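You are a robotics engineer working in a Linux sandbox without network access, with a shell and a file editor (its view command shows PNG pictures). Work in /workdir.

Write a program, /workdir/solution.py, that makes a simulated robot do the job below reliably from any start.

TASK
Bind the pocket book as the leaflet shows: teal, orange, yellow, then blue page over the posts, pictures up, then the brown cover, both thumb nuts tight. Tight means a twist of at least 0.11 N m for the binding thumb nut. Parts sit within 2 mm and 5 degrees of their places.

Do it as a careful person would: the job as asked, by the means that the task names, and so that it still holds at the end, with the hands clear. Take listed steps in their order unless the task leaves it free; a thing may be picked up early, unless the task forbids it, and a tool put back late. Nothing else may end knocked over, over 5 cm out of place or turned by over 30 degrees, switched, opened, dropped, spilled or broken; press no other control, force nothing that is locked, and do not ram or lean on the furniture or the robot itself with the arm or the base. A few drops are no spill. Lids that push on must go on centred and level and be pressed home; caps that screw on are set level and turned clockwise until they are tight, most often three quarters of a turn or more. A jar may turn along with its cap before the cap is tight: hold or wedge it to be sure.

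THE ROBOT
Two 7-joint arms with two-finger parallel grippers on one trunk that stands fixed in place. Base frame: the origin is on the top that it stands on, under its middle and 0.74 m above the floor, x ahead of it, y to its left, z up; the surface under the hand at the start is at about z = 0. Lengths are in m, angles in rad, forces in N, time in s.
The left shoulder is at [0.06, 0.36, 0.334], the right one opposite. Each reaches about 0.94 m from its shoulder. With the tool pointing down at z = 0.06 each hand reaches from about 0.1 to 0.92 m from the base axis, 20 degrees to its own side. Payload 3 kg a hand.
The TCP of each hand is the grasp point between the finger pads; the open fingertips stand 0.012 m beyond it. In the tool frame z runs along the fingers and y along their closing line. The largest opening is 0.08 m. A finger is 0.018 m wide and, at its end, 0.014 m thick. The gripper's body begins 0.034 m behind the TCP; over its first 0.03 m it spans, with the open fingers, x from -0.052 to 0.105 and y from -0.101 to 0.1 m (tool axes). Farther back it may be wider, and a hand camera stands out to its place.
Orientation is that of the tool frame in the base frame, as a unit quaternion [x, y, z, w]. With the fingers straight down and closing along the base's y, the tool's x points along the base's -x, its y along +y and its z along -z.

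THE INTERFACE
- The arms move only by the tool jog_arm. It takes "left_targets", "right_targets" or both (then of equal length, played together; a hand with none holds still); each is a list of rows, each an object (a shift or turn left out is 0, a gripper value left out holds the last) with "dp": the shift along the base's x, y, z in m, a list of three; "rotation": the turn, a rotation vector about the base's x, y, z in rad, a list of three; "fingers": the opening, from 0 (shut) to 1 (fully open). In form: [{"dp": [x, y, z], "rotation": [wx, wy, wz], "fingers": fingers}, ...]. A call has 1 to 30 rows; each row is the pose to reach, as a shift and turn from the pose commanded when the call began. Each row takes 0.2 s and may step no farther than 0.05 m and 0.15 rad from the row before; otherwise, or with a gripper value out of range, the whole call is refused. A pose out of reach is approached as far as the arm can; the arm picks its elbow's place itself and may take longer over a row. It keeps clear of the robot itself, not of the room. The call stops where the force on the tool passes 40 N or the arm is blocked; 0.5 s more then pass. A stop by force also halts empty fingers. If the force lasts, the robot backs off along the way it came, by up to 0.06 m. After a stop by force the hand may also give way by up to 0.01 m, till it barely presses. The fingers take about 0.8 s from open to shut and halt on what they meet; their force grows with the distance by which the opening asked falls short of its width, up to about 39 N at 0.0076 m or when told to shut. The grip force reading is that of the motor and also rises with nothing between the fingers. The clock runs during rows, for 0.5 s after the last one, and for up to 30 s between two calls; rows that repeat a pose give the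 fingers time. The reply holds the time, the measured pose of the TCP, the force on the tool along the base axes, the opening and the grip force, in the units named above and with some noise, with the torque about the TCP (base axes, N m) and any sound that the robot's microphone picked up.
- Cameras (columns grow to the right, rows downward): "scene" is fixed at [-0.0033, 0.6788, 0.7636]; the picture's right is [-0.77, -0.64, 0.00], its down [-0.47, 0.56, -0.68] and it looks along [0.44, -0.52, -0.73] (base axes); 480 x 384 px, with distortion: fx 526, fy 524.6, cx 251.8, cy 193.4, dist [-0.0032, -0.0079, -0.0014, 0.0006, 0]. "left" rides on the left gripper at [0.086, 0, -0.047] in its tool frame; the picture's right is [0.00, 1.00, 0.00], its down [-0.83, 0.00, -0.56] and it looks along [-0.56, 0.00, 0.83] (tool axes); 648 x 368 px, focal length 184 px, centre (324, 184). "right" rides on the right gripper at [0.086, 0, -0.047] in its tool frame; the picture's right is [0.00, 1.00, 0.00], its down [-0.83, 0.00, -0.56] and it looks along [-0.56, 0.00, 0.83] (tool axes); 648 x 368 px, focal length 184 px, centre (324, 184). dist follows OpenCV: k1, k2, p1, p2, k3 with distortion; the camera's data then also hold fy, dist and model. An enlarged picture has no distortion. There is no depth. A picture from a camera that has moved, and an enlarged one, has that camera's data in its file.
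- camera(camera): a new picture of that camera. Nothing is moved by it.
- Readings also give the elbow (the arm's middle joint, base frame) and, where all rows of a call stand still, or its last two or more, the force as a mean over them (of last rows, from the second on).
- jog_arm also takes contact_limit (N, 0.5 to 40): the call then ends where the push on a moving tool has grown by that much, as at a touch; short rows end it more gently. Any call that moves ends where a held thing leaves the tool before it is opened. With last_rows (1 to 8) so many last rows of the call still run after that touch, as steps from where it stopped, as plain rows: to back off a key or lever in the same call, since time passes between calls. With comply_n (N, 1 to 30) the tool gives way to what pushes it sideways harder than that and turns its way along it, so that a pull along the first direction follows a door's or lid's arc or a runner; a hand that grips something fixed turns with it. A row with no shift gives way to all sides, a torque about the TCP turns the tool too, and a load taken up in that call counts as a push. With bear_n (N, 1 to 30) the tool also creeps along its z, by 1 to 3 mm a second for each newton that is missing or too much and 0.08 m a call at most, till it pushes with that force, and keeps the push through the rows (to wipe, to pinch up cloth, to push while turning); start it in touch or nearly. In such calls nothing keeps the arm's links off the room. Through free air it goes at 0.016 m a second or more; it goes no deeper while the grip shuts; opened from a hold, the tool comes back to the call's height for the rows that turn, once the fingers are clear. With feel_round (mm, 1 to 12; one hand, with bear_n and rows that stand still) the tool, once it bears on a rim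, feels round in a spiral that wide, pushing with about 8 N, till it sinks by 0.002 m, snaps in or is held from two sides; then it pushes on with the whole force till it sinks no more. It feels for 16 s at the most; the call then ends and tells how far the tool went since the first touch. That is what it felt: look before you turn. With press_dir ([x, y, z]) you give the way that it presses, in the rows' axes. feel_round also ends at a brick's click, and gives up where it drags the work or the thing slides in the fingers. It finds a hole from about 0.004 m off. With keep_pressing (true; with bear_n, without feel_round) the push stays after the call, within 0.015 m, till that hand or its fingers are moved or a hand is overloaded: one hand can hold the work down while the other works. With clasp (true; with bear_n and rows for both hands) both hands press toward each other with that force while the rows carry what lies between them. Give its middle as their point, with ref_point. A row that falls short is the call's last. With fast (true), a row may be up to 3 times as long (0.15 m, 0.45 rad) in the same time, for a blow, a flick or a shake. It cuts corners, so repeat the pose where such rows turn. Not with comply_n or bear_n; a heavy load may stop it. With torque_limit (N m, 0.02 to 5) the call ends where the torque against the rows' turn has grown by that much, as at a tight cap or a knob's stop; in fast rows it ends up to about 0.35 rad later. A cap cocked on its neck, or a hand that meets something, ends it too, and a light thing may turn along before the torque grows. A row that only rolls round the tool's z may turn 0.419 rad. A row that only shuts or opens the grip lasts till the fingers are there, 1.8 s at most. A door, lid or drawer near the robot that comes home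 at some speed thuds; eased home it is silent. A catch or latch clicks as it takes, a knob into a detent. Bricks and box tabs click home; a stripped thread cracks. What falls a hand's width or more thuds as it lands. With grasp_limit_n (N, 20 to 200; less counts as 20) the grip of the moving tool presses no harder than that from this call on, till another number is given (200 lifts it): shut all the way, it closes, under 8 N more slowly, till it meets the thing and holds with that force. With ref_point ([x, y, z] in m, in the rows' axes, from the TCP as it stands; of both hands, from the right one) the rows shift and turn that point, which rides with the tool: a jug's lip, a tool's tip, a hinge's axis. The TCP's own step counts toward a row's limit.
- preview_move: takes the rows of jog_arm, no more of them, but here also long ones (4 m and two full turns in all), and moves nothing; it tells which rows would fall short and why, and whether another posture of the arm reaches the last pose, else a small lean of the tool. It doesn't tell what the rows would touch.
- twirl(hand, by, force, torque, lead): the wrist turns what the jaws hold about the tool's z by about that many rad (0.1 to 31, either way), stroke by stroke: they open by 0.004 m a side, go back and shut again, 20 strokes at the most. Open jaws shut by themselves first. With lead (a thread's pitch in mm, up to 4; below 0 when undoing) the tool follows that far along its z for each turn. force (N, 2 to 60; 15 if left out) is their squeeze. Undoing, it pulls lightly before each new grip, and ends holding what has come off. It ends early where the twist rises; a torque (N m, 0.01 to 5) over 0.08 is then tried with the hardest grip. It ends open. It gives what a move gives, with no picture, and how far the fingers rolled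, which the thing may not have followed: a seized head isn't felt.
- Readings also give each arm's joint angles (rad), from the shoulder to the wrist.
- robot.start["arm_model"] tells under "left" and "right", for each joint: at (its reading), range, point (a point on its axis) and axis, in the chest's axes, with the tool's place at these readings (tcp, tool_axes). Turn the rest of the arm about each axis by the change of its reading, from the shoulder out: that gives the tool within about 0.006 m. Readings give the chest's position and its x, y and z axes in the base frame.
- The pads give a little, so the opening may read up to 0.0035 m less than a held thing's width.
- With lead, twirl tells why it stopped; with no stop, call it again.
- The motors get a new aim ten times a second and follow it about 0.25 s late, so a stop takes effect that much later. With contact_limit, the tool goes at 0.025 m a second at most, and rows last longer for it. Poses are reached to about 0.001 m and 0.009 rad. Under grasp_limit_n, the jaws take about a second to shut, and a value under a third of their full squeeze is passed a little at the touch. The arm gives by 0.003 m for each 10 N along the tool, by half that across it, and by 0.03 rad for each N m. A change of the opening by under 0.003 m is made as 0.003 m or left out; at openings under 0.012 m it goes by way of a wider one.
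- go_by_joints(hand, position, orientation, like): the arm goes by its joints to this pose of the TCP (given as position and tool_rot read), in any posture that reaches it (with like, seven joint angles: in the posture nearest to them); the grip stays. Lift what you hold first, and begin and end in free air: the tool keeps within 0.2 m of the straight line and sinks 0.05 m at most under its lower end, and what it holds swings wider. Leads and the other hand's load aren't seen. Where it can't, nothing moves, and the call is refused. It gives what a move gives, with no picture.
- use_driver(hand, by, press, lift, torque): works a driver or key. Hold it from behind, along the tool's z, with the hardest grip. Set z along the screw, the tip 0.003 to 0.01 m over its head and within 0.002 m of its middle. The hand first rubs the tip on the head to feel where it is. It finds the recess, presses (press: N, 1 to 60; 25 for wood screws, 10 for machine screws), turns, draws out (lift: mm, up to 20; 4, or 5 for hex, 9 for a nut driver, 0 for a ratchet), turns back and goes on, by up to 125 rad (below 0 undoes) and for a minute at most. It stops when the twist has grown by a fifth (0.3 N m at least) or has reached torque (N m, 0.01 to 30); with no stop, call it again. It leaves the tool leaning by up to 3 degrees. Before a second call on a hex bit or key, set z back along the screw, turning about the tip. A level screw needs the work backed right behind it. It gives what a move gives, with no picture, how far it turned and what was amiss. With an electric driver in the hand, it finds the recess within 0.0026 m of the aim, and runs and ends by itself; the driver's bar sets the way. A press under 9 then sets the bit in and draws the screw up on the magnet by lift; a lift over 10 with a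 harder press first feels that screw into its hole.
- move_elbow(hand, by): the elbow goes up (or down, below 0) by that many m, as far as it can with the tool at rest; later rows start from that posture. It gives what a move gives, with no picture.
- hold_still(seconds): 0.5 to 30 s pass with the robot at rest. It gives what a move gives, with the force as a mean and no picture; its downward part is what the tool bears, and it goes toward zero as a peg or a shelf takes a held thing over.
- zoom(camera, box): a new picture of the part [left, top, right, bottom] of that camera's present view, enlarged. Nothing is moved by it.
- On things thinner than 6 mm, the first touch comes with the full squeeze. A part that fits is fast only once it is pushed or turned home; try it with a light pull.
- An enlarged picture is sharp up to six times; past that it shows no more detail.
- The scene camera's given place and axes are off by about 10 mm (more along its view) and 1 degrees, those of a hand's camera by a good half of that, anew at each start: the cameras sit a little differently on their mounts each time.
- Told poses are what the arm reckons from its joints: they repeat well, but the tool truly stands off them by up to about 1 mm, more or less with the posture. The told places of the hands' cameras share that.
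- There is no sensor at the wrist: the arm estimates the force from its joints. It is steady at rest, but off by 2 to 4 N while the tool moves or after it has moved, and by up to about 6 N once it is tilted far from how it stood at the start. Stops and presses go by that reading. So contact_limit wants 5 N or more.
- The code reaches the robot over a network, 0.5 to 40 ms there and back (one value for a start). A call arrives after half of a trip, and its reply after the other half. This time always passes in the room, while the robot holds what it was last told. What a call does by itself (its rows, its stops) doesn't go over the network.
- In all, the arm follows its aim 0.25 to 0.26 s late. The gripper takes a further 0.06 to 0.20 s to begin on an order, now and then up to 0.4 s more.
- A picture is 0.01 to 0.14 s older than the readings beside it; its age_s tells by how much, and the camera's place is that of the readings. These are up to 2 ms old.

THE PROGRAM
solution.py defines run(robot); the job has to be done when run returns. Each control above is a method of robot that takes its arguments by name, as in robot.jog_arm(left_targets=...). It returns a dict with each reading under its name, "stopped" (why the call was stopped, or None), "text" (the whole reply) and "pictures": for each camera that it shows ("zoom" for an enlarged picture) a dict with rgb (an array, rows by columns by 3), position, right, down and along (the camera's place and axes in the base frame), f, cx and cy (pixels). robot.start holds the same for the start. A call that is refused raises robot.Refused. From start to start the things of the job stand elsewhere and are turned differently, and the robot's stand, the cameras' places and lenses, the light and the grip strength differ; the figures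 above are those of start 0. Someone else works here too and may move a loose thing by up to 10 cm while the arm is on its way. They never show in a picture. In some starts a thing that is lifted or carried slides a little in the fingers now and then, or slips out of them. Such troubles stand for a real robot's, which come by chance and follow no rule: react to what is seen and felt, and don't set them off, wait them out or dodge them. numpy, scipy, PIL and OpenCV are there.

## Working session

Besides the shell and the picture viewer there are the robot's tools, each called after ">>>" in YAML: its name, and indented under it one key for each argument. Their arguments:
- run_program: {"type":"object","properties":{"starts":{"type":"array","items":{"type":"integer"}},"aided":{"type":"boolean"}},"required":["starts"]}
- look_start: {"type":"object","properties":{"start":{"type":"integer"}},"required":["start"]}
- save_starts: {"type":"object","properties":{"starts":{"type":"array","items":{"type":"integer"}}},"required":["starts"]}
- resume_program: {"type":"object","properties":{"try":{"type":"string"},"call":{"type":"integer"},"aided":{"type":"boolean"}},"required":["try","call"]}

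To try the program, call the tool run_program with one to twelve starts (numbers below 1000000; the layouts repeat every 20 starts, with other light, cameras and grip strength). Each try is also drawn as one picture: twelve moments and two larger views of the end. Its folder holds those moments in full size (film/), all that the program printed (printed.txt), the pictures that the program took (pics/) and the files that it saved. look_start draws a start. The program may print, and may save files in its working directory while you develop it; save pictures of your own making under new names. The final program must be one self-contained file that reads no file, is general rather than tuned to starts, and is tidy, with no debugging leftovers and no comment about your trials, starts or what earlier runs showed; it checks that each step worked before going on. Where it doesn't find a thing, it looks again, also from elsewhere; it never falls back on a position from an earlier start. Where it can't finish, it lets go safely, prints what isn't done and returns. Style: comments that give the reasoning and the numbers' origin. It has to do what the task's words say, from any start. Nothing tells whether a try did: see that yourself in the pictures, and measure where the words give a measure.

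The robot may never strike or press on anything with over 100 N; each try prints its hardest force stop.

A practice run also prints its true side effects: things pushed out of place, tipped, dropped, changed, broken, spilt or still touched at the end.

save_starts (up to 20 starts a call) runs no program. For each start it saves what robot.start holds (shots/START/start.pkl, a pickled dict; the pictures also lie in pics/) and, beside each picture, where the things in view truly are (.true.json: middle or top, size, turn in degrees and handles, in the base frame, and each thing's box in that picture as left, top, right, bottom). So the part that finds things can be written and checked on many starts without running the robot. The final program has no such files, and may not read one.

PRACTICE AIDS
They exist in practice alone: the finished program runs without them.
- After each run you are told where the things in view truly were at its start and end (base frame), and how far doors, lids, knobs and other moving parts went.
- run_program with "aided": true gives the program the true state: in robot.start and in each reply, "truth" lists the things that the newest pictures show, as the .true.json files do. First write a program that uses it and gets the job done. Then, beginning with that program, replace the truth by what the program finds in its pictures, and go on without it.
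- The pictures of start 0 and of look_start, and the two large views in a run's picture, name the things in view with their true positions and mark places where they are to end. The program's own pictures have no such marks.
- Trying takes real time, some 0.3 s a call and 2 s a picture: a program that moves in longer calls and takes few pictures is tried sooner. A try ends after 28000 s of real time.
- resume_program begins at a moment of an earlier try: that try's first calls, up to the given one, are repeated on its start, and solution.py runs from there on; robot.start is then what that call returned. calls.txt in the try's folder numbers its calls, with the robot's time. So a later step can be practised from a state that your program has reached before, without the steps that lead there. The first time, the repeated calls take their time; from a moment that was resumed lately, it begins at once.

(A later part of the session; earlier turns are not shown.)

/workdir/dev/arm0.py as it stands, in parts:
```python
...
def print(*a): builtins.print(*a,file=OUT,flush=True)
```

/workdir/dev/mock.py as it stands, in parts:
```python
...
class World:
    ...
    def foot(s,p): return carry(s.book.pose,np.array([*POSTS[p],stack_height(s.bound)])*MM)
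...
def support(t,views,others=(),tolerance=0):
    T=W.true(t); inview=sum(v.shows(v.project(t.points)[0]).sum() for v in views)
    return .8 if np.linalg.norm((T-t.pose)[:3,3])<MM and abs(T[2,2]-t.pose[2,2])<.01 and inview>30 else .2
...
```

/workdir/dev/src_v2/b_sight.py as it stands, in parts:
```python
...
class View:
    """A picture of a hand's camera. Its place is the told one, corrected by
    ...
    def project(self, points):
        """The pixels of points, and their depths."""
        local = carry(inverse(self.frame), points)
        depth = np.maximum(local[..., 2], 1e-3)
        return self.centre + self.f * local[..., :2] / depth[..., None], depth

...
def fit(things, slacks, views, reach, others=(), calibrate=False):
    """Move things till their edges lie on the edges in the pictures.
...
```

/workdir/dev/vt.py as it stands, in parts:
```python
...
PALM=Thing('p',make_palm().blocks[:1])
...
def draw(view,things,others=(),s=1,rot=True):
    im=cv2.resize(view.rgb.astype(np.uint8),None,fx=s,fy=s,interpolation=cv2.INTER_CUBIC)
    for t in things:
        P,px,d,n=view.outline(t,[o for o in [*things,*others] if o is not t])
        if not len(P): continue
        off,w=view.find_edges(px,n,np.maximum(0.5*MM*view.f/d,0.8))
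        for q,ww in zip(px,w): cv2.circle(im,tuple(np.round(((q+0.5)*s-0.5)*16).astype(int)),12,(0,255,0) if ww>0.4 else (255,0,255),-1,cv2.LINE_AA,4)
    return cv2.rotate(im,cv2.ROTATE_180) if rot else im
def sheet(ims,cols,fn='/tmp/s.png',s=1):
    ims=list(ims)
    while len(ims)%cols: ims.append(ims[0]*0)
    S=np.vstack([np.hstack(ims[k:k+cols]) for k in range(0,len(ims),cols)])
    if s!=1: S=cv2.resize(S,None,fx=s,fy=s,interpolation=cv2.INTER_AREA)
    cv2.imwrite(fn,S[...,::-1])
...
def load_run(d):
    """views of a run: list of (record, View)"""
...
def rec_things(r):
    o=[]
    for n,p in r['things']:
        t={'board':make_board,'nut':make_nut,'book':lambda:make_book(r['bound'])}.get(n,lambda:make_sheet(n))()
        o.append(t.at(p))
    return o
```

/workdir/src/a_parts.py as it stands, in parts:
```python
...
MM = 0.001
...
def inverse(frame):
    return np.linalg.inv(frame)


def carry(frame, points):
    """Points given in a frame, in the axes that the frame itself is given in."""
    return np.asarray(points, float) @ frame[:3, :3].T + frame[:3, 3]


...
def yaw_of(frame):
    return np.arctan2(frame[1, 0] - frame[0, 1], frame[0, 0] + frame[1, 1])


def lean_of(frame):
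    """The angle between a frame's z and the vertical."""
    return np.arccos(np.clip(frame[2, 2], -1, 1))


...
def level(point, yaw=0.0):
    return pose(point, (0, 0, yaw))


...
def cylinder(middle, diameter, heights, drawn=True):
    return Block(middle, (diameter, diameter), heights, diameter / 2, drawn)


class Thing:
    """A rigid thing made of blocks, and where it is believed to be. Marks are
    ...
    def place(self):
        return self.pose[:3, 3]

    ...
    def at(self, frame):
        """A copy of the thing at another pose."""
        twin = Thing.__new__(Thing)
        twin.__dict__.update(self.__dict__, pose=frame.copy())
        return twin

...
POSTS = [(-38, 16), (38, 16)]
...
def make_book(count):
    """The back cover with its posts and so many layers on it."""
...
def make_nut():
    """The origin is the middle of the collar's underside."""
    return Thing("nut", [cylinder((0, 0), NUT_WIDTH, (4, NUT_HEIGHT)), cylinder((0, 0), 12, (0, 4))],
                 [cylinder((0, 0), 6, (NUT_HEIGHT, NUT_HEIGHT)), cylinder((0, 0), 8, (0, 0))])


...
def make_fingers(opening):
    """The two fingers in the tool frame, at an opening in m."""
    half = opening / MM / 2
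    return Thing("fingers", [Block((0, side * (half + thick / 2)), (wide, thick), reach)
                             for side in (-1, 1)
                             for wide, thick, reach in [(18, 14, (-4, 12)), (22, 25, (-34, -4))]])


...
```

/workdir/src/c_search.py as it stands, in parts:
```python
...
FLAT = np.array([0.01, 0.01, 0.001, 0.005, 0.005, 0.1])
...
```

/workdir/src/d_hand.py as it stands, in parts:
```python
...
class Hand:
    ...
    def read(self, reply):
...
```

```bash
cd /workdir; grep -h -B1 -A4 "held nut" runs/040_start*/dbg.txt runs/039_start*/dbg.txt | grep "track\|held\| book \|offered" | sed 's/moved \[[^]]*\]//; s/stopped in.*/STOP/' | cut -c1-130 | head -70
```

```text
206 208.5 track 0.77  nut@[229.5  89.9  59.7  -0.9   0.4 172.4] err[-1.6 -1.  -1.3] tilt 1/1
206 208.5 held nut [  -1.93   -0.7    17.77   89.6  -155.69    0.44] 0.011
207 208.5 book 0.79  book@[268.5  74.4  18.4   0.2   0.1   0.4] err[-1.5  0.3 -0.9] yaw 0.4 tilt 0/0
209 211.9 offered 3.01 STOP
281 306.0 track 0.79  nut@[ 305.3   93.    61.3    0.1    0.9 -135.6] err[-1.7 -1.1 -0.7] tilt 1/1
281 306.0 held nut [  -1.43   -0.7    17.67    0.01 -179.79   -1.  ] 0.012
282 306.0 book 0.77  book@[269.8  75.6  19.4   0.7  -0.1   0.3] err[-0.2 -0.6  0.1] yaw 0.3 tilt 1/0
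284 309.4 offered 4.41 STOP
221 193.3 track 0.79  nut@[ 284.7  243.4   60.1   -0.7   -1.9 -127.5] err[-0.3 -1.4 -1.9] tilt 2/2
221 193.3 held nut [  0.21   0.21  18.81  -0.16 178.53  -1.75] 0.029
222 193.3 book 0.79  book@[321.9 225.7  18.    0.2  -0.1  -0.4] err[ 1.9  0.7 -1.3] yaw -0.4 tilt 0/0
224 196.4 offered 1.07 STOP
226 197.5 track 0.78  nut@[ 284.2  241.7   59.1   -0.6   -2.2 -127. ] err[ 0.2 -1.1 -1.9] tilt 2/2
226 197.5 held nut [  0.76   0.38  18.49  -0.14 178.97  -2.16] 0.033
227 197.5 book 0.8  book@[322.  225.7  18.    0.2  -0.1  -0.4] err[ 2.   0.6 -1.3] yaw -0.4 tilt 0/0
229 200.8 offered 2.85 STOP
307 303.1 track 0.84  nut@[ 361.1  242.7   59.3   -1.    -0.1 -133.5] err[-0.8 -1.3 -1.7] tilt 1/1
307 303.1 held nut [  0.16  -0.5   18.71  -0.   179.35   0.72] 0.014
308 303.1 book 0.8  book@[321.7 226.5  17.7  -0.1   0.1  -1.1] err[ 0.7  0.6 -1.6] yaw -0.1 tilt 0/0
310 306.4 offered 1.06 STOP
312 307.5 track 0.82  nut@[ 361.2  241.7   59.3   -1.2   -0.1 -133.5] err[-0.7 -0.2 -1.7] tilt 1/2
312 307.5 held nut [  0.83   0.02  18.56   0.   179.17   0.77] 0.017
313 307.5 book 0.8  book@[321.8 226.5  17.6  -0.1   0.2  -1.1] err[ 0.8  0.6 -1.7] yaw -0.1 tilt 0/0
315 310.8 offered 3.73 None
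318 313.0 book 0.78  book@[322.4 228.6  18.2   0.3   0.2  -1.1] err[ 0.5  1.5 -1.1] yaw -0.1 tilt 0/0
209 185.9 track 0.81  nut@[ 281.9  190.7   61.3    0.9    0.2 -143.4] err[-1.1 -1.4 -0.7] tilt 1/1
209 185.9 held nut [  -2.02   -0.14   17.21   22.96 -177.96    0.32] 0.013
210 185.9 book 0.77  book@[320.5 175.2  19.1   0.3   0.   -0.4] err[-0.5  0.1 -0.2] yaw 0.6 tilt 0/0
212 189.2 offered 3.36 None
215 191.7 book 0.78  book@[321.2 175.6  18.6   0.1  -0.1  -0.2] err[ 0.2 -0.4 -0.7] yaw 0.8 tilt 0/0
303 299.9 track 0.8  nut@[ 358.6  190.9   61.3   -0.     0.1 -135.4] err[-1.4 -1.1 -0.7] tilt 0/1
303 299.9 held nut [ -2.78  -0.01  17.37   0.18 179.91   0.16] 0.001
304 299.9 book 0.77  book@[321.5 175.9  19.3   0.2   0.1  -0.8] err[ 0.6 -1.1  0. ] yaw 0.2 tilt 0/0
306 302.8 offered 1.01 STOP
308 303.9 track 0.81  nut@[ 359.6  191.2   59.9   -0.1   -0.3 -134.9] err[-1.4 -1.8 -1.1] tilt 0/1
308 303.9 held nut [ -2.94   0.07  17.63   0.18 179.74  -0.29] 0.005
309 303.9 book 0.77  book@[321.6 175.9  19.4   0.2   0.2  -0.7] err[ 0.6 -1.2  0.1] yaw 0.3 tilt 0/0
311 307.0 offered 1.61 STOP
427 583.1 track 0.83  nut@[283.8 194.2  58.6  -0.5   0.7 141.5] err[-1.2 -0.7 -2.5] tilt 1/1
427 583.1 held nut [   0.28   -0.62   19.55  127.09 -127.27    1.16] 0.011
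428 583.1 book 0.8  book@[321.5 177.   18.2   0.3  -0.1  -0.7] err[ 0.5  1.9 -1.1] yaw -0.7 tilt 0/0
430 586.5 offered 1.95 STOP
178 178.6 track 0.83  nut@[ 282.6  188.2   59.9    0.8    0.1 -158.5] err[-0.4 -2.8 -1.1] tilt 1/1
178 178.6 held nut [  -1.81    0.86   17.88   45.76 -173.5     0.11] 0.01
179 178.6 book 0.82  book@[319.9 172.5  18.1  -0.1   0.   -0.8] err[-0.1 -2.4 -1.2] yaw -0.8 tilt 0/0
181 182.1 offered 3.69 None
184 184.4 book 0.81  book@[321.1 172.9  17.8  -0.4  -0.2  -1.2] err[ 0.1 -2.  -1.5] yaw -0.2 tilt 0/0
214 197.3 track 0.83  nut@[236.  188.1  60.1  -0.2   1.1 115.5] err[ 1.  -1.8 -0.9] tilt 1/2
214 197.3 held nut [  -0.91    1.13   18.25 -155.87   89.54   -1.33] 0.017
215 197.3 book 0.82  book@[272.3 171.6  18.8   0.2   0.3  -0.7] err[ 1.4 -0.4 -0.5] yaw -0.7 tilt 0/0
217 200.4 offered 1.53 STOP
219 201.5 track 0.82  nut@[234.6 189.   59.4  -0.4   1.2 115.4] err[ 0.7 -0.9 -1.6] tilt 1/2
219 201.5 held nut [  -0.62    0.98   18.39 -155.99   89.6    -1.58] 0.019
220 201.5 book 0.82  book@[272.4 171.9  18.6   0.2   0.3  -0.8] err[ 1.4 -0.1 -0.7] yaw -0.8 tilt 0/0
222 204.9 offered 3.89 None
225 207.3 book 0.82  book@[273.5 172.9  18.5  -0.1   0.   -1.5] err[ 1.5 -0.1 -0.8] yaw -0.5 tilt 0/0
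315 325.4 track 0.82  nut@[325.8 179.8  60.6   0.4   0.2 136.6] err[ 0.9 -1.2 -1.4] tilt 0/1
315 325.4 held nut [  -0.35    0.63   18.36 -127.11  126.94    0.11] 0.006
316 325.4 book 0.84  book@[285.3 170.6  18.9   0.2  -0.1  -9.7] err[ 2.3 -0.4 -0.4] yaw 0.3 tilt 0/0
318 329.0 offered 2.04 STOP
```

```bash
cd /workdir; cat dev/vt.py; ls runs/040_start41 runs/040_start41/pics | head -20
```

```text
import sys,pickle,time,types,glob
import numpy as np, cv2
np.set_printoptions(precision=2,suppress=True,linewidth=200)
for f in sorted(glob.glob('/workdir/src/[a-c]_*.py')): exec(compile(open(f).read(),f,'exec'))
PALM=Thing('p',make_palm().blocks[:1])
def H(): return types.SimpleNamespace(correction=np.eye(4))
def mkview(t,hand,w=0.08): return View(t[2],hand,[make_fingers(w).at(t[3]),PALM.at(t[3])])
def p6(T): return np.r_[T[:3,3]*1000,np.degrees(turn_of(T))]
def tr(truth,name): return [t for t in truth if name in t['name']]
def tpose(t):
    dy=0.004 if 'tabbed' in t['name'] else 0
    T=level((t['centre'][0],t['centre'][1],t['foot_top_z'][0]),np.radians(t['yaw']+90))
    return T@pose((0,dy,0))
def draw(view,things,others=(),s=1,rot=True):
    im=cv2.resize(view.rgb.astype(np.uint8),None,fx=s,fy=s,interpolation=cv2.INTER_CUBIC)
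    for t in things:
        P,px,d,n=view.outline(t,[o for o in [*things,*others] if o is not t])
        if not len(P): continue
        off,w=view.find_edges(px,n,np.maximum(0.5*MM*view.f/d,0.8))
        for q,ww in zip(px,w): cv2.circle(im,tuple(np.round(((q+0.5)*s-0.5)*16).astype(int)),12,(0,255,0) if ww>0.4 else (255,0,255),-1,cv2.LINE_AA,4)
    return cv2.rotate(im,cv2.ROTATE_180) if rot else im
def sheet(ims,cols,fn='/tmp/s.png',s=1):
    ims=list(ims)
    while len(ims)%cols: ims.append(ims[0]*0)
    S=np.vstack([np.hstack(ims[k:k+cols]) for k in range(0,len(ims),cols)])
    if s!=1: S=cv2.resize(S,None,fx=s,fy=s,interpolation=cv2.INTER_AREA)
    cv2.imwrite(fn,S[...,::-1])
def ortho(view,T,x0,x1,y0,y1,z,res):
    xs=np.arange(x1,x0,-res); ys=np.arange(y1,y0,-res)
    X,Y=np.meshgrid(xs,ys,indexing='ij'); P=carry(T,np.stack([X,Y,0*X+z],-1)*MM)
    return view.colours(view.project(P)[0]).astype(np.uint8)
def resid(thing,views,sel,others=()):
    out=[]
    for v in views:
        P,px,d,n=v.outline(thing,others)
        if not len(P): continue
        off,w=v.find_edges(px,n,np.maximum(0.6*MM*v.f/d,1)); loc=carry(inverse(thing.pose),P)*1000
        for name,f,outward in sel:
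            m=f(loc)&(w>0.3)
            if m.any():
                o=outward(loc[m]); g=((v.project(P[m]+MM*(o@thing.pose[:3,:3].T))[0]-px[m])*n[m]).sum(1)
                k=np.abs(g)>0.4*MM*v.f/d[m]
                out+=[(name,a) for a in off[m][k]/g[k]]
    return {nm:(round(float(np.median([a for n_,a in out if n_==nm])),2),sum(n_==nm for n_,a in out)) for nm,_,_ in sel if any(n_==nm for n_,a in out)}
def wood_of(views): return np.median(np.concatenate([tones(v.rgb)[::4,::4,1:].reshape(-1,2) for v in views]),0)
def load_run(d):
    """views of a run: list of (record, View)"""
    from PIL import Image
    out=[]
    R=pickle.load(open(d+'/views.pkl','rb'))
    F=sorted(glob.glob(d+'/pics/*_zoom.png'),key=lambda f:int(f.split('/')[-1].split('_')[0]))
    import json
    J=[json.load(open(f[:-3]+'json')) for f in F]; G=[]; k=len(F)-1
    for r in R[::-1]:
        while abs(J[k]['f']-r['f'])>0.2 or np.abs(np.array(J[k]['position'])-r['told'][:3,3]).max()>2e-4: k-=1
        G.append(F[k]); k-=1
    F=G[::-1]
    for r,fn in zip(R,F):
        rgb=np.array(Image.open(fn).convert('RGB'))
        h=types.SimpleNamespace(correction=r['correction'],wood=r['wood'])
        T=r['told']
        v=View(dict(rgb=rgb,f=r['f'],cx=r['centre'][0]+.5,cy=r['centre'][1]+.5,right=T[:3,0],down=T[:3,1],along=T[:3,2],position=T[:3,3]),h,[make_fingers(r['opening']).at(r['tool']),PALM.at(r['tool'])])
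        out.append((r,v))
    return out
def rec_things(r):
    o=[]
    for n,p in r['things']:
        t={'board':make_board,'nut':make_nut,'book':lambda:make_book(r['bound'])}.get(n,lambda:make_sheet(n))()
        o.append(t.at(p))
    return o
runs/040_start41:
calls.txt
dbg.txt
film
film.png
pics
printed.txt
solution.py
views.pkl

runs/040_start41/pics:
000_left.json
000_left.png
000_right.json
000_right.png
000_scene.json
000_scene.png
008_zoom.json
008_zoom.png
009_zoom.json
```

```bash
cd /workdir; cat > dev/t21.py <<'E'
exec(open('/workdir/dev/vt.py').read())
ims=[]
for d,calls in [('runs/040_start41',(303,304,298)),('runs/040_start27',(221,222,None))]:
    V=load_run(d)
    for k,(r,v) in enumerate(V):
        if r['call'] in calls:
            T=rec_things(V[k+1][0]); nut=min([t for t in T if t.name=='nut'],key=lambda t:np.linalg.norm(t.place-r['tool'][:3,3]))
            ims.append(draw(v,[nut,[t for t in T if t.name=='book'][0]]))
sheet(ims[:4],2)
E
python3 dev/t21.py
```

```text
(no output)
```

View /tmp/s.png

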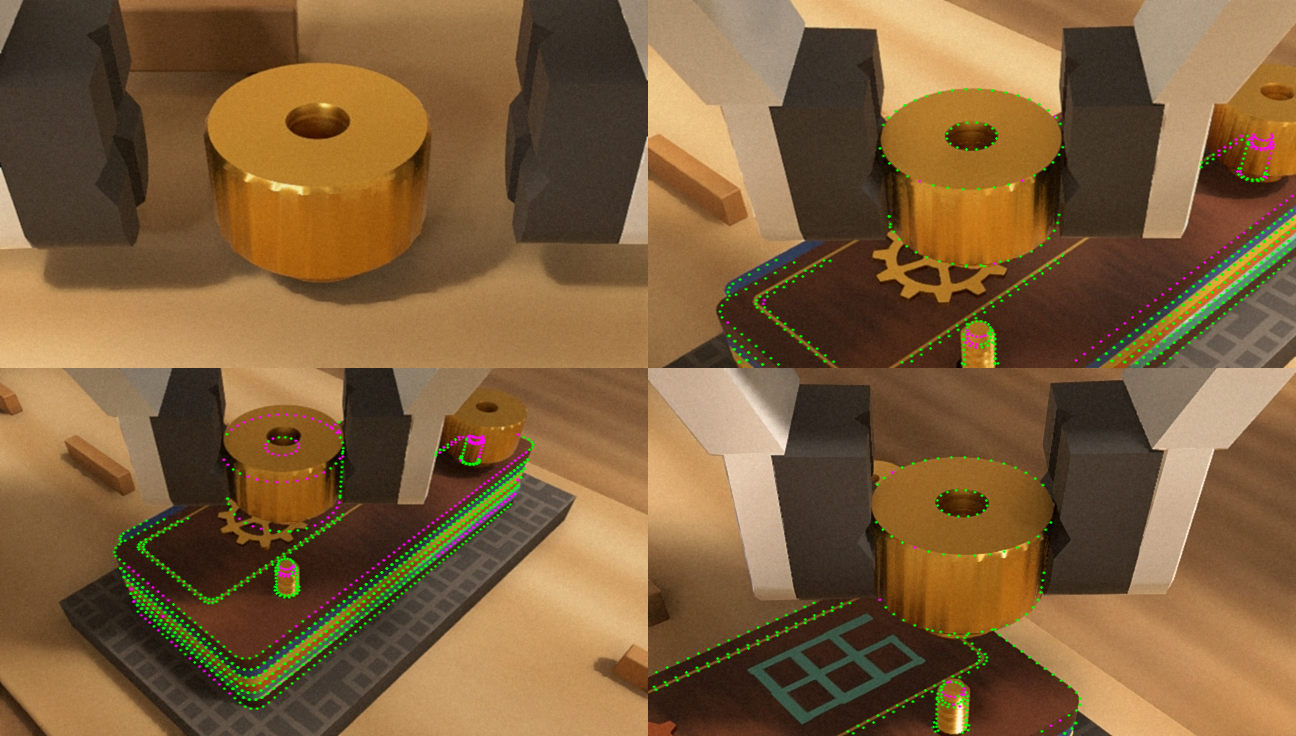

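```bash
cd /workdir; grep -v "posts \[\| book 0\.\|preview\|swivel\|raised\|book miss\|track 0\.[23]" runs/040_start58/dbg.txt | sed -n '/STAGE nuts/,$p' | sed 's/moved \[[^]]*\]//; s/stopped in.*/STOP/' | cut -c1-150 | awk 'NR<32 || NR>50' | head -78
```

```text
133 135.9 STAGE nuts leaflet@[516.4 159.3   0.    1.  -60.    1.8] cpu 22
155 146.2    newkey right hand out of reach, approached as far as the arm can row 1
162 146.2    no way to right [277.42 202.63  96.98 154.7  -41.45  56.47]
179 148.3    no way to right [291.79 194.33 105.8  161.92 -43.39  41.35]
194 150.4    no way to right [297.09 221.21  96.98 132.33 -76.4   48.3 ]
203 159.4 calibrated right [-3.98  2.5  -7.4   0.22 -0.02  0.03] [0.79 0.83 0.84 0.74 0.62 0.75] book@[321.6 176.9  18.1  -0.2  -0.1  -0.8] err[ 0.6  
208 173.4 nuts [(1.82, [0.505, -0.077, 0.0]), (1.61, [0.231, -0.012, 0.008]), (-0.45, [0.297, 0.165, 0.038]), (-0.51, [0.586, 0.08, 0.0])]
214 183.5 found 0.78 nut@[507.1 -76.9  -1.2   0.4   2.2   0. ] err[ 0.4  1.  -1.2] tilt 2/0
218 197.6 track 0.82  nut@[507.7 -76.8  -0.9  -1.1   0.4  -0. ] err[ 0.8  1.3 -0.9] tilt 1/0
222 207.8 track 0.83  nut@[508.5 -76.2  -1.4  -0.1   1.    0. ] err[ 1.6  1.8 -1.4] tilt 1/0
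222 207.8 SETBACK there is no room for the fingers at the nut
240 233.7 nuts [(1.38, [0.507, -0.079, 0.0]), (0.74, [0.231, -0.009, 0.008]), (-0.32, [0.341, 0.146, 0.017]), (-0.5, [0.541, 0.077, 0.0])]
247 246.6 found 0.82 nut@[507.3 -77.1  -1.1  -0.8   2.3   0.1] err[ 0.5  1.  -1.1] tilt 2/0
251 259.9 track 0.82  nut@[508.  -76.8  -0.9  -1.    0.4  -0. ] err[ 1.1  1.4 -0.9] tilt 1/0
255 271.1 track 0.84  nut@[508.  -76.1  -1.5  -0.2   1.1  -0. ] err[ 1.1  1.9 -1.5] tilt 1/0
259 283.1 track 0.85  nut@[508.6 -75.5  -1.7   0.2   0.7   0. ] err[ 1.7  2.5 -1.7] tilt 1/0
259 283.1 SETBACK there is no room for the fingers at the nut
277 312.2 nuts [(1.83, [0.507, -0.079, 0.0]), (1.06, [0.233, -0.012, 0.008]), (-0.41, [0.341, 0.147, 0.017]), (-0.47, [0.299, 0.161, 0.037])]
284 324.8 found 0.8 nut@[507.4 -77.1  -1.1  -0.7   2.4   0. ] err[ 0.7  1.  -1.1] tilt 2/0
288 334.8 track 0.83  nut@[507.9 -76.5  -0.9  -1.1   0.5  -0. ] err[ 1.   1.6 -0.9] tilt 1/0
292 345.2 track 0.83  nut@[508.5 -76.1  -1.4  -0.2   1.    0. ] err[ 1.6  1.9 -1.4] tilt 1/0
296 354.6 track 0.84  nut@[508.6 -75.8  -1.7   0.1   0.8   0. ] err[ 1.7  2.2 -1.7] tilt 1/0
296 354.6 SETBACK there is no room for the fingers at the nut
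314 376.8 nuts [(1.84, [0.505, -0.077, 0.0]), (1.59, [0.231, -0.012, 0.008]), (-0.47, [0.297, 0.165, 0.038]), (-0.48, [0.586, 0.08, 0.0])]
321 388.0 found 0.76 nut@[507.3 -77.   -1.    0.4   2.5   0. ] err[ 0.6  0.9 -1. ] tilt 2/0
325 401.7 track 0.82  nut@[507.7 -76.6  -1.   -1.1   0.5  -0. ] err[ 0.8  1.5 -1. ] tilt 1/0
329 410.4 track 0.84  nut@[508.3 -75.9  -1.4  -0.2   0.9   0. ] err[ 1.4  2.1 -1.4] tilt 1/0
329 410.4 SETBACK there is no room for the fingers at the nut
347 435.4 nuts [(1.44, [0.507, -0.079, 0.0]), (0.73, [0.23, -0.009, 0.008]), (-0.28, [0.341, 0.146, 0.017]), (-0.47, [0.558, 0.281, 0.0])]
354 448.2 found 0.81 nut@[507.3 -77.1  -1.   -0.7   2.5   0.1] err[ 0.6  1.  -1. ] tilt 3/0
358 461.1 track 0.82  nut@[507.8 -77.   -1.   -1.1   0.4  -0. ] err[ 0.9  1.2 -1. ] tilt 1/0
460 596.8    no way to right [260.46 228.61  86.3  136.36 -78.73  42.18]
469 604.7 nuts [(1.75, [0.29, 0.229, 0.008]), (1.59, [0.231, -0.012, 0.008]), (-0.46, [0.297, 0.165, 0.038]), (-0.5, [0.633, 0.43, 0.0])]
476 613.5 found 0.74 nut@[ 289.8  233.7   25.2   -3.5 -173.    49.5] err[ 0.7  1.  -0.7] tilt 148/150
480 618.4 track 0.73  nut@[289.8 234.1  24.5 111.  108.7 -30.5] err[ 0.8  1.5 -1.5] tilt 149/150
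480 618.4 grip [ -3.68   0.    -1.36  30.59  -0.   177.38] 0.038 at [ 289.77  231.62   27.58  120.11 -122.53   12.17]
483 621.8 track 0.82  nut@[289.6 235.4  23.9 110.5 108.8 -29.4] err[ 0.6  2.8 -2.1] tilt 149/150
485 624.0 stand [169.89 234.82  17.03  95.52  80.73 -60.93] 0.8
502 626.8    no way to right [ 169.73  233.95   34.51   89.63 -107.71   37.9 ]
502 626.8 SETBACK there is no clear way for the right hand
502 626.8 stand [170.19 234.62  17.03  95.55  80.71 -60.95] 0.8
519 630.5    no way to right [ 170.03  233.75   34.51   89.6  -107.73   37.88]
520 633.2    move right at [ 290.4   232.1    27.8   119.91 -122.5    12.23] miss [0.57 0.6  7.8 ] F [-0.5 -1.7  1.3] STOP
539 646.9 nuts [(0.79, [0.292, 0.233, 0.008]), (0.75, [0.23, -0.009, 0.008]), (-0.27, [0.34, 0.146, 0.017]), (-0.5, [0.541, 0.077, 0.0])]
545 655.4 found 0.61 nut@[290.3 232.4  24.3   2.8 171.8 -36.6] err[ 0.7  1.5 -2. ] tilt 156/150
549 666.6 track 0.71  nut@[290.8 234.2  23.4 103.  120.4 -27.5] err[ 1.1  3.  -2.8] tilt 153/150
549 666.6 SETBACK there is no room for the fingers at the nut
567 684.6 nuts [(1.48, [0.292, 0.23, 0.008]), (1.17, [0.231, -0.012, 0.008]), (-0.49, [0.299, 0.161, 0.038]), (-0.5, [0.339, 0.147, 0.017])]
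573 692.6 found 0.67 nut@[290.4 233.1  25.1   3.3 172.7 -45.6] err[ 0.5  1.6 -0.9] tilt 150/150
577 697.8 track 0.74  nut@[291.2 234.1  24.4 109.5 111.8 -31. ] err[ 1.1  2.6 -1.7] tilt 150/150
581 701.0 track 0.78  nut@[290.4 234.5  24.7 110.9 108.3 -30.4] err[ 0.4  2.8 -1.2] tilt 149/150
581 701.0 grip [ -6.08   0.     2.36  65.22  -0.   167.77] 0.03 at [ 290.27  228.03   25.87 -119.87  122.26   11.35]
584 704.3 track 0.0  nut@[290.4 234.5  24.7 110.9 108.3 -30.4] err[ 0.4  2.8 -1.2] tilt 149/150
584 704.3 SETBACK the nut has moved
603 719.6 nuts [(1.71, [0.292, 0.229, 0.008]), (1.58, [0.231, -0.012, 0.008]), (-0.48, [0.297, 0.165, 0.038]), (-0.5, [0.586, 0.08, 0.0])]
609 727.2 found 0.72 nut@[ 290.7  233.4   25.2   -2.8 -172.5   49.8] err[ 0.6  1.7 -0.7] tilt 148/150
613 732.2 track 0.75  nut@[291.1 233.8  24.5 111.6 108.1 -31.7] err[ 1.   2.1 -1.5] tilt 149/150
613 732.2 grip [  -3.56   -0.95   -1.36  -28.07   -3.7  -162.77] 0.038 at [ 290.12  231.48   27.54  105.74 -139.1    19.2 ]
616 735.8 track 0.83  nut@[291.1 234.3  24.1 111.  108.2 -30.3] err[ 1.1  2.7 -1.9] tilt 149/150
618 737.8 stand [171.32 234.08  17.06  86.96  94.63 -68.73] 0.8
635 740.4    no way to right [ 171.19  233.4    33.64   89.48 -107.81   37.83]
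635 740.4 SETBACK there is no clear way for the right hand
635 740.4 stand [171.21 234.29  17.06  86.95  94.63 -68.72] 0.8
652 743.6    no way to right [ 171.09  233.6    33.64   89.5  -107.8    37.84]
653 746.1    move right at [ 289.8   232.1    27.1   106.09 -138.98   19.  ] miss [-0.31  0.72  7.1 ] F [ 0.  -0.1  1.6] STOP
658 753.8 END elbows {'left': [array([-0.01,  0.25,  0.55]), array([0.28, 0.41, 0.66])], 'right': [array([ 0.03, -0.39,  0.37]), array([ 0.31, -0.07, 
```

```bash
cd /workdir; cat > dev/t22.py <<'E'
exec(open('/workdir/dev/vt.py').read())
import os
# views with a nut on its post between open fingers, or held over the post; cached
if not os.path.exists('/tmp/nutviews.pkl'):
    S=[]
    for d in ['runs/040_start41','runs/040_start27','runs/040_start24','runs/040_start58','runs/039_start37','runs/039_start21']+sorted(glob.glob('runs/02[45]_start*')):
        try: V=load_run(d)
        except Exception as e: print(d,'skip',e); continue
        for k,(r,v) in enumerate(V[:-1]):
            if r['side']!='right' or r['bound']<5: continue
            T=rec_things(r); N=[t for t in T if t.name=='nut']
            if not N or r['tool'][2,2]>-.99: continue
            nut=min(N,key=lambda t:np.linalg.norm(t.place-r['tool'][:3,3]))
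            if np.linalg.norm(nut.place-r['tool'][:3,3])>.025 or lean_of(nut.pose)>.1: continue
            book=[t for t in T if t.name=='book'][0]
            kind='held' if r['opening']<.025 else 'post' if nut.place[2]>.035 else 'floor'
            S.append(dict(d=d[5:],kind=kind,r=r,rgb=v.rgb.astype(np.uint8),nut=nut.pose,book=book.pose,others=[t.pose for t in N if t is not nut]))
    pickle.dump(S,open('/tmp/nutviews.pkl','wb'))
S=pickle.load(open('/tmp/nutviews.pkl','rb'))
def view_of(s):
    r=s['r']; T=r['told']; h=types.SimpleNamespace(correction=r['correction'],wood=r['wood'])
    return View(dict(rgb=s['rgb'],f=r['f'],cx=r['centre'][0]+.5,cy=r['centre'][1]+.5,right=T[:3,0],down=T[:3,1],along=T[:3,2],position=T[:3,3]),h,[make_fingers(r['opening']).at(r['tool']),PALM.at(r['tool'])])
if __name__=='__main__':
    from collections import Counter
    print(Counter((s['d'],s['kind']) for s in S))
    ims=[]
    for s in [s for s in S if s['kind']=='floor'][::3][:4]:
        v=view_of(s); px=v.project(s['nut'][:3,3]+(0,0,.008))[0].astype(int)
        c=cv2.getRectSubPix(s['rgb'],(270,250),tuple(px.astype(float))); ims.append(cv2.rotate(cv2.resize(c,None,fx=2,fy=2,interpolation=cv2.INTER_CUBIC),cv2.ROTATE_180))
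    sheet(ims[:2],2)
E
python3 dev/t22.py
```

```text
Counter({('025_start0', 'held'): 79, ('025_start17', 'held'): 48, ('025_start9', 'held'): 46, ('040_start27', 'post'): 42, ('040_start24', 'post'): 38, ('039_start37', 'post'): 34, ('025_start9', 'post'): 34, ('025_start0', 'post'): 33, ('025_start17', 'post'): 30, ('040_start41', 'post'): 14, ('039_start21', 'post'): 13, ('040_start27', 'held'): 8, ('040_start41', 'held'): 6, ('039_start37', 'held'): 6, ('040_start24', 'held'): 4, ('025_start0', 'floor'): 3, ('040_start41', 'floor'): 2, ('040_start27', 'floor'): 2, ('040_start24', 'floor'): 2, ('040_start58', 'held'): 2, ('039_start37', 'floor'): 2, ('039_start21', 'held'): 2, ('025_start9', 'floor'): 2, ('040_start58', 'floor'): 1, ('040_start58', 'post'): 1, ('039_start21', 'floor'): 1, ('025_start17', 'floor'): 1})
```

View /tmp/s.png

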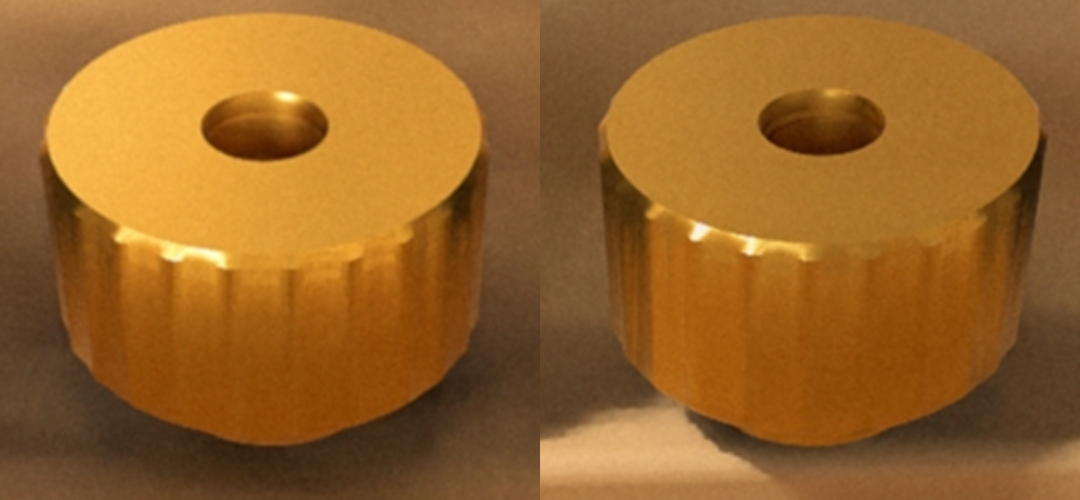

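```bash
cd /workdir; cat > dev/t23.py <<'E'
exec(open('/workdir/dev/t22.py').read().split("if __name__")[0])
from collections import defaultdict
def single(D,z0=4,z1=14,hole=6): return Thing("nut",[cylinder((0,0),D,(z0,z1)),cylinder((0,0),12,(0,z0))],[cylinder((0,0),hole,(14,14)),cylinder((0,0),8,(0,0))])
def cham(D,T,z0,z1,hole=6.1): return Thing("nut",[cylinder((0,0),D,(z0,z1)),cylinder((0,0),12,(0,z0))],[cylinder((0,0),T,(14,14)),cylinder((0,0),hole,(14,14)),cylinder((0,0),8,(0,0))])
M={'22':single(22),'21.5':single(21.5),'21.2':single(21.2),'21.4h':single(21.4,4.3,14,6.1),'ch':cham(21.8,21,4.4,13.4),'ch2':cham(21.7,20.8,4.3,13.4)}
P=[s for s in S if s['kind']=='post' and '040' in s['d'] or s['kind']=='post' and '039' in s['d']][::2]+[s for s in S if s['kind']=='post' and '025' in s['d']][::3]
rows=defaultdict(list)
for s in P:
    v=view_of(s); book=make_book(5).at(s['book']); book.pose=level(book.place,yaw_of(book.pose))
    oth=[make_nut().at(p) for p in s['others']]+[make_nut().at(s['nut'])]
    fit([book],[FLAT],[v],2*MM,oth)
    if support(book,[v],oth)<.6: continue
    feet=carry(book.pose,np.array([(*p,20) for p in POSTS])*MM); foot=feet[np.linalg.norm(feet-s['nut'][:3,3],axis=1).argmin()]
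    for k,m in M.items():
        n=m.at(level((*foot[:2],s['nut'][2,3]))); fit([n],[np.array([3*MM,3*MM,3*MM,.03,.03,.01])],[v],2*MM,[book])
        mid=carry(n.pose,(0,0,.007)); e=(mid-foot)[:2]; R=s['r']['tool']
        rows[k].append((s['d'],e@R[:2,0]*1000,e@R[:2,1]*1000,support(n,[v],[book]),v.f))
for k,R in rows.items():
    A=np.array([r[1:] for r in R]); ok=A[:,2]>.5
    print(k,'n',ok.sum(),'/',len(A),'dx %.2f +- %.2f dy %.2f +- %.2f sup %.2f'%(A[ok,0].mean(),A[ok,0].std(),A[ok,1].mean(),A[ok,1].std(),A[:,2].mean()),{d[-2:]:round(float(np.mean([r[1] for r in R if r[0]==d and r[3]>.5])),1) for d in sorted({r[0] for r in R})})
E
time python3 dev/t23.py
```

```text
22 n 103 / 104 dx -1.78 +- 0.52 dy -0.05 +- 0.36 sup 0.80 {'t0': -2.1, '17': -1.7, 't9': -1.8, '21': -1.7, '37': -1.9, '24': -1.7, '27': -1.8, '41': -1.2, '58': nan}
21.5 n 103 / 104 dx -0.38 +- 0.49 dy -0.01 +- 0.35 sup 0.80 {'t0': -0.5, '17': -0.3, 't9': -0.3, '21': -0.3, '37': -0.6, '24': -0.3, '27': -0.5, '41': 0.2, '58': nan}
21.2 n 103 / 104 dx 0.40 +- 0.50 dy 0.01 +- 0.35 sup 0.79 {'t0': 0.3, '17': 0.4, 't9': 0.5, '21': 0.5, '37': 0.0, '24': 0.5, '27': 0.3, '41': 1.0, '58': nan}
21.4h n 103 / 104 dx 0.35 +- 0.51 dy 0.01 +- 0.35 sup 0.79 {'t0': 0.3, '17': 0.4, 't9': 0.4, '21': 0.6, '37': 0.0, '24': 0.4, '27': 0.3, '41': 0.8, '58': nan}
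ch n 103 / 104 dx 0.06 +- 0.46 dy -0.00 +- 0.35 sup 0.77 {'t0': -0.1, '17': 0.1, 't9': 0.1, '21': 0.4, '37': -0.1, '24': 0.1, '27': -0.0, '41': 0.5, '58': nan}
ch2 n 103 / 104 dx 0.25 +- 0.47 dy 0.00 +- 0.35 sup 0.77 {'t0': 0.1, '17': 0.3, 't9': 0.3, '21': 0.6, '37': 0.0, '24': 0.3, '27': 0.2, '41': 0.7, '58': nan}
numpy/_core/fromnumeric.py:3860: RuntimeWarning: Mean of empty slice.
  return _methods._mean(a, axis=axis, dtype=dtype,
numpy/_core/_methods.py:144: RuntimeWarning: invalid value encountered in scalar divide
  ret = ret.dtype.type(ret / rcount)

real	0m42.131s
user	0m41.936s
sys	0m0.364s
```

```bash
cd /workdir; sed -e "s/^M=.*/M={'22':single(22),'21.5':single(21.5),'21.35':single(21.35),'21.2':single(21.2),'ch':cham(21.8,21,4.4,13.4)}/" -e "s/^P=.*/P=[s for s in S if s['kind']=='held' and s['nut'][2,3]<.047][::2]/" dev/t23.py > dev/t24.py; python3 dev/t24.py 2>/dev/null
cat > dev/t25.py <<'E'
exec(open('/workdir/dev/t23.py').read().split("M={")[0])
# held over the post before the offer: error against the book's own error, by truth
for s in S:
    if s['kind']=='held' and s['nut'][2,3]>.05 and s['r']['truth'] and s['rgb'].size and s['r']['f']>800:
        v=view_of(s); R=s['r']['tool']; out=[]
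        for D in (22,21.35):
            n=single(D).at(s['nut']); fit([n],[np.array([2*MM,2*MM,2*MM,.05,.05,.01])],[v],3*MM,[]); out.append(carry(inverse(R),n.place)*1000)
        print(s['d'],s['r']['call'],*out)
E
python3 dev/t25.py
```

```text
22 n 63 / 63 dx -2.57 +- 0.50 dy -0.15 +- 0.38 sup 0.77 {'t0': -2.6, '17': -2.2, 't9': -2.8}
21.5 n 63 / 63 dx -1.34 +- 0.51 dy -0.09 +- 0.37 sup 0.78 {'t0': -1.4, '17': -1.0, 't9': -1.6}
21.35 n 63 / 63 dx -0.97 +- 0.50 dy -0.07 +- 0.37 sup 0.78 {'t0': -1.1, '17': -0.7, 't9': -1.2}
21.2 n 63 / 63 dx -0.59 +- 0.51 dy -0.05 +- 0.38 sup 0.78 {'t0': -0.7, '17': -0.3, 't9': -0.8}
ch n 63 / 63 dx -0.26 +- 0.50 dy -0.04 +- 0.34 sup 0.75 {'t0': -0.4, '17': -0.1, 't9': -0.2}
040_start58 427 [ 0.6  -0.68 19.37] [ 2.13 -0.67 18.25]
039_start21 178 [-2.29  0.87 18.15] [-1.06  0.75 17.33]
025_start0 152 [-1.56  0.27 18.47] [-0.49  0.25 17.7 ]
025_start0 362 [ 0.31  0.68 16.58] [ 1.27  0.64 15.88]
025_start0 367 [-0.02  0.43 17.06] [ 1.11  0.4  16.26]
025_start0 372 [ 0.14  0.29 17.07] [ 1.41  0.25 16.2 ]
025_start0 393 [-1.15  0.48 17.57] [ 0.08  0.38 16.71]
025_start9 126 [-2.2 -1.2 16.9] [-0.71 -0.97 15.97]
025_start9 298 [-2.74 -2.02 17.44] [-1.43 -1.77 16.61]
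```

```bash
cd /workdir
for s in 27 24; do grep -v "posts \[\| book 0\.\|preview\|swivel\|raised\| track " runs/040_start$s/dbg.txt | sed -n '/STAGE tighten/,$p' | cut -c1-100 | awk '{ if ($3=="stroke") {printf "%s[", $4; for(i=5;i<=NF-6;i++) printf "%s ", substr($i,2); printf "]%s ", $(NF-4)} else print $0 }' | cut -c1-900; done; grep "over tips\|threading" runs/040_start27/dbg.txt | cut -c1-90
```

```text
371 385.5 STAGE tighten leaflet@[527.3 380.    0.    0.  -60.    0. ] err[ -97.    20.  -132.2] yaw 
371 385.5 work pose [311.11 226.13  18.3    0.     0.    34.38] room 10
371 385.5 book miss 52.5
381 397.3 book miss 1.5
391 414.6 holding 59.1 [ 0.06 -0.3   2.31] [0.27 0.38 0.58]
395 417.1 gap 1.15 rel 92 nz 47 book 34
3[0.8 0.8 0.8 0.8 ]32 3[0.8 0.8 0.8 0.8 ]332 3[0.8 0.8 0.8 0.8 ]272 3[0.8 0.8 0.8 0.8 ]212 3[0.8 0.8 0.8 0.8 ]153 3[0.8 0.8 0.8 0.8 ]93 3[0.8 0.8 0.8 0.8 ]33 3[0.8 0.8 0.8 1.1 ]339 3[1.1 0.8 1.3 1.1 ]339 7[0.8 1.3 1.1 0.8 1.3 1.3 0.8 1.1 ]339 470 491.2 gap at end 0.13 rel 339 nz 46 book 33
475 498.4 work pose [ 311.11  226.13   18.3    -0.     -0.   -151.35] room 10
475 498.4 book miss 129.4
485 516.9 book miss 2.4
495 536.3 holding 51.8 [0.06 0.23 2.26] [0.27 0.38 0.58]
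499 538.7 gap 0.2 rel 68 nz 47 book 209
3[1.3 1.3 1.3 1.3 ]8 3[1.3 1.3 1.3 1.3 ]308 3[1.3 1.3 1.3 1.3 ]247 3[1.3 1.3 1.3 1.3 ]187 3[1.3 1.3 1.3 1.3 ]126 3[1.3 1.3 1.3 1.3 ]66 3[1.3 1.3 1.3 1.3 ]5 3[1.3 1.3 1.3 1.3 ]305 3[1.3 1.3 1.3 1.3 ]246 3[1.3 1.3 0.8 0.8 ]206 3[0.8 0.8 0.8 0.8 ]148 3[0.8 0.8 0.8 1.1 ]108 3[1.1 1.1 0.8 1.3 ]103 591 626.0 gap at end -0.6 rel 103 nz 45 book 209
596 633.1 work pose [311.11 226.13  18.3    0.     0.    34.38] room 10
596 633.1 book miss 131.3
606 652.4 book miss 3.4
616 669.8 holding 59.1 [-0.44  0.64  2.  ] [0.27 0.38 0.58]
620 672.1 gap 0.11 rel 339 nz 46 book 34
3[0.8 1.3 0.8 1.1 ]326 7[1.1 0.8 1.1 1.3 1.1 0.8 1.3 1.3 ]323 639 691.9 gap at end 0.1 rel 323 nz 46 book 34
644 698.8 book miss 43.2
654 710.9 book miss 1.6
664 721.2 book miss 2.0
674 731.3 book miss 1.2
675 732.8    elbow would reach -0.401
675 732.8    elbow would reach -0.407
675 732.8    elbow would reach -0.421
675 732.8    elbow would reach -0.417
675 732.8    elbow would reach -0.395
677 737.9 END elbows {'left': [array([0.02, 0.28, 0.57]), array([0.27, 0.43, 0.66])], 'right': [arra
348 386.4 STAGE tighten leaflet@[465.7  54.8   0.    0.5 -60.    0.9] err[ -99.6  -11.2 -132.2] yaw 
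348 386.4 work pose [240.86  75.06  18.54   0.     0.    22.92] room 6
348 386.4 book miss 47.5
358 398.7 book miss 0.6
368 416.5 holding 58.8 [-0.47 -0.52  2.62] [0.26 0.28 0.58]
372 418.9 gap 1.27 rel 52 nz 47 book 22
3[1.3 1.3 1.3 1.3 ]352 3[1.3 1.3 1.3 1.3 ]292 3[1.3 1.3 1.3 1.3 ]232 3[1.3 1.3 1.3 1.3 ]172 3[1.3 1.3 1.3 1.3 ]112 3[1.3 1.3 1.3 1.3 ]52 3[1.3 1.3 1.3 1.3 ]352 3[1.3 1.3 1.3 1.3 ]291 3[1.3 1.3 1.3 1.3 ]231 3[1.3 1.3 1.3 1.3 ]170 3[1.3 1.3 1.3 1.3 ]111 3[1.3 0.6 0.6 1.3 ]83 7[1.3 0.6 0.6 1.3 1.0 0.6 1.0 1.3 ]81 468 511.7 gap at end -0.09 rel 81 nz 46 book 22
473 519.1 work pose [ 240.86   75.06   18.54   -0.     -0.   -157.08] room 9
473 519.1 book miss 129.2
483 531.0 book miss 2.1
494 552.9 holding 51.8 [-1.99 -0.94  0.77] [0.25 0.28 0.59]
498 555.4 gap 0.9 rel 81 nz 47 book 203
3[0.6 0.6 0.6 0.6 ]22 3[0.6 0.6 0.6 0.6 ]322 3[0.6 0.6 0.6 0.6 ]263 3[0.6 0.6 0.6 0.6 ]203 3[0.6 0.6 0.6 0.6 ]143 3[0.6 0.6 0.6 0.6 ]84 3[0.6 0.6 0.6 0.6 ]23 3[0.6 0.6 0.6 0.6 ]324 3[0.6 0.6 0.6 0.6 ]264 3[0.6 0.6 0.6 0.6 ]204 3[0.6 0.6 0.6 0.6 ]144 3[0.6 0.6 0.6 0.6 ]84 3[0.6 0.6 0.6 0.6 ]25 3[0.6 0.6 0.6 0.6 ]325 3[0.6 0.6 0.6 0.6 ]265 3[0.6 0.6 1.0 1.0 ]231 3[0.6 1.3 1.0 1.0 ]231 7[0.6 1.0 1.3 1.0 1.0 1.0 1.3 1.0 ]231 629 682.3 gap at end -0.4 rel 231 nz 45 book 203
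634 689.9 work pose [240.86  75.06  18.54   0.     0.    22.92] room 6
634 689.9 book miss 130.4
644 705.5 book miss 0.5
654 723.4 holding 59.2 [-2.02 -0.36  1.99] [0.26 0.28 0.58]
658 725.9 gap -0.15 rel 82 nz 46 book 23
3[1.3 0.6 1.0 1.0 ]59 7[0.6 0.6 1.3 1.3 1.0 1.0 1.3 1.3 ]54 677 745.9 gap at end -0.16 rel 54 nz 46 book 23
682 753.6 book miss 46.5
692 764.4 book miss 0.6
695 769.4 END elbows {'left': [array([0.04, 0.19, 0.53]), array([0.26, 0.37, 0.66])], 'right': [arra
 38  48.5 over tips 0.3744981084331618 [19.88 20.06] tips 0.0235 None
 40  50.5 threading 0.37 [4.63 4.78] tips 0.0235 None
 60  68.3 over tips 0.3484798546702443 [17.69 17.5 ] tips 0.0205 None
 62  70.2 threading 0.55 [5.36 5.36] tips 0.0205 None
 82  89.7 over tips 0.4850208845367309 [14.64 14.68] tips 0.0175 None
 84  91.3 threading 0.41 [4.29 4.4 ] tips 0.0175 None
104 109.4 over tips 0.5881575906568757 [11.66 11.89] tips 0.0145 None
106 110.8 threading 0.53 [2.76 5.31] tips 0.0145 None
126 128.8 over tips 0.8781162153255948 [8.38 8.35] tips 0.0115 None
128 130.0 threading 0.61 [4.5  4.57] tips 0.0115 None
```

```bash
cd /workdir; for s in 040_start27 040_start24 039_start37; do echo $s; grep "stroke\|gap\|STAGE" runs/$s/dbg.txt | sed -n '/STAGE nuts/,$p' | awk '{ if ($3=="stroke") {printf "%s/%s ", $(NF-4), $(NF-2)} else if ($3=="gap" && $4!="at") printf "(g%s %s/%s) ", $4, $6, $8; else print $3,$4,$5,$6 }' | cut -c1-700; done
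```

```text
040_start27
STAGE nuts leaflet@[527.3 380.
(g4.74 338/51) (g4.16 91/50) (g3.62 206/49) (g3.04 319/49) (g2.3 73/48) (g1.8 186/48) (g1.27 301/47) (g0.59 92/47) (g4.39 334/51) (g4.08 91/50) (g3.52 207/50) (g2.91 322/49) (g2.43 75/48) (g1.83 189/48) (g1.33 302/47) (g0.67 68/47) STAGE tighten leaflet@[527.3 380.
(g1.15 92/47) 32/47 332/46 272/46 212/46 153/46 93/46 33/46 339/46 339/46 339/46 gap at end 0.13
(g0.2 68/47) 8/47 308/46 247/46 187/46 126/46 66/46 5/46 305/46 246/46 206/45 148/45 108/45 103/45 gap at end -0.6
(g0.11 339/46) 326/46 323/46 gap at end 0.1
040_start24
STAGE nuts leaflet@[465.7 54.8
(g4.86 90/51) (g4.29 205/50) (g3.57 318/49) (g3.19 72/49) (g1.89 185/48) (g1.38 298/48) (g0.8 52/47) (g5.49 117/51) (g3.75 231/50) (g2.87 346/49) (g2.41 99/49) (g2.01 212/48) (g1.47 326/48) (g0.97 81/47) STAGE tighten leaflet@[465.7 54.8
(g1.27 52/47) 352/47 292/47 232/47 172/47 112/47 52/46 352/46 291/46 231/46 170/46 111/46 83/46 81/46 gap at end -0.09
(g0.9 81/47) 22/47 322/47 263/47 203/47 143/47 84/46 23/46 324/46 264/46 204/46 144/46 84/46 25/46 325/45 265/45 231/45 231/45 231/45 gap at end -0.4
(g-0.15 82/46) 59/46 54/46 gap at end -0.16
039_start37
STAGE nuts leaflet@[481.7 169.6
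(g4.5 12/51) (g4.49 125/50) (g3.99 244/50) (g3.43 1/49) (g2.74 118/48) (g2.13 234/48) (g1.65 348/47) (g4.52 109/51) (g4.54 221/50) (g2.25 343/50) (g2.1 95/49) (g1.74 210/48) STAGE tighten leaflet@[481.7 169.6
(g1.03 348/47) 288/47 227/47 166/47 105/47 44/47 343/46 283/46 222/46 161/46 99/46 39/46 10/46 9/46 8/46 gap at end -0.23
(g1.93 210/48) 150/48 88/48 27/48 326/48 265/48 205/48 145/47 85/47 25/47 324/47 264/47 204/47 144/47 84/46 23/46 323/46 263/46 203/46 143/46 83/46 24/46 326/45 267/45 223/45 223/45 223/45 gap at end -1.02
(g0.25 8/46) 307/46 247/46 188/45 175/45 174/45 172/45 171/45 gap at end -0.77
```

```bash
cd /workdir; ls -d runs/03[0-8]*; grep "stroke\|gap\|holding\|SETB" runs/038_start9/dbg.txt | awk '{ if ($3=="stroke") {printf "%s:%s/%s ", $4, $(NF-4), $(NF-2)} else if ($3=="gap" && $4!="at") printf "(g%s %s/%s) ", $4, $6, $8; else print $3,$4,$5,$6,$7,$8 }' | cut -c1-700; grep -h holding runs/039_start37/dbg.txt; for r in 032 034 035; do echo == $r; grep -o "rel [0-9]* nz [0-9]*" runs/${r}_start9/dbg.txt | awk '{printf "%s/%s ",$2,$4}' | cut -c1-600; echo; done; diff dev/src_v2/f_job.py src/f_job.py | grep -n "BOOK_HOLDS = \|Grip(tool((-57\|Grip(tool((55"
```

```text
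runs/030_start9
runs/031_start9
runs/032_start9
runs/033_start9
runs/034_start9
runs/035_start9
runs/036_start9
runs/037_start9
runs/038_start9
(g-0.53 156/46) (g4.54 24/51) (g5.38 147/50) (g4.52 263/49) (g3.9 17/49) (g3.55 130/48) (g3.03 244/48) (g2.5 359/47) (g2.05 114/47) (g1.42 228/46) holding 59.1 [-2.22 -0.79 3.35] [0.27
(g-0.04 157/46) 20:97/46 20:36/46 20:337/45 20:277/45 20:262/45 36:262/45 36:262/45 gap at end -0.35 rel 262
holding 51.5 [-0.55 -1.5 3.6 ]
(g0.67 227/46) 20:167/46 20:107/46 20:47/46 20:348/46 20:292/46 20:233/45 20:174/45 20:116/45 20:75/45 36:72/45 36:72/45 gap at end -0.9 rel 72
holding 59.1 [-0.03 -2.34 2.71] [0.27
(g-0.14 262/46) 20:261/45 36:261/45 gap at end -0.38 rel 261
401 433.3 holding 59.2 [ 3.45 -0.7   0.6 ] [0.26 0.33 0.59]
530 580.1 holding 52.6 [ 0.95 -1.14  1.87] [0.25 0.33 0.6 ]
758 816.4 holding 59.3 [ 1.96 -0.32  1.07] [0.26 0.33 0.59]
== 032

== 034

== 035
```

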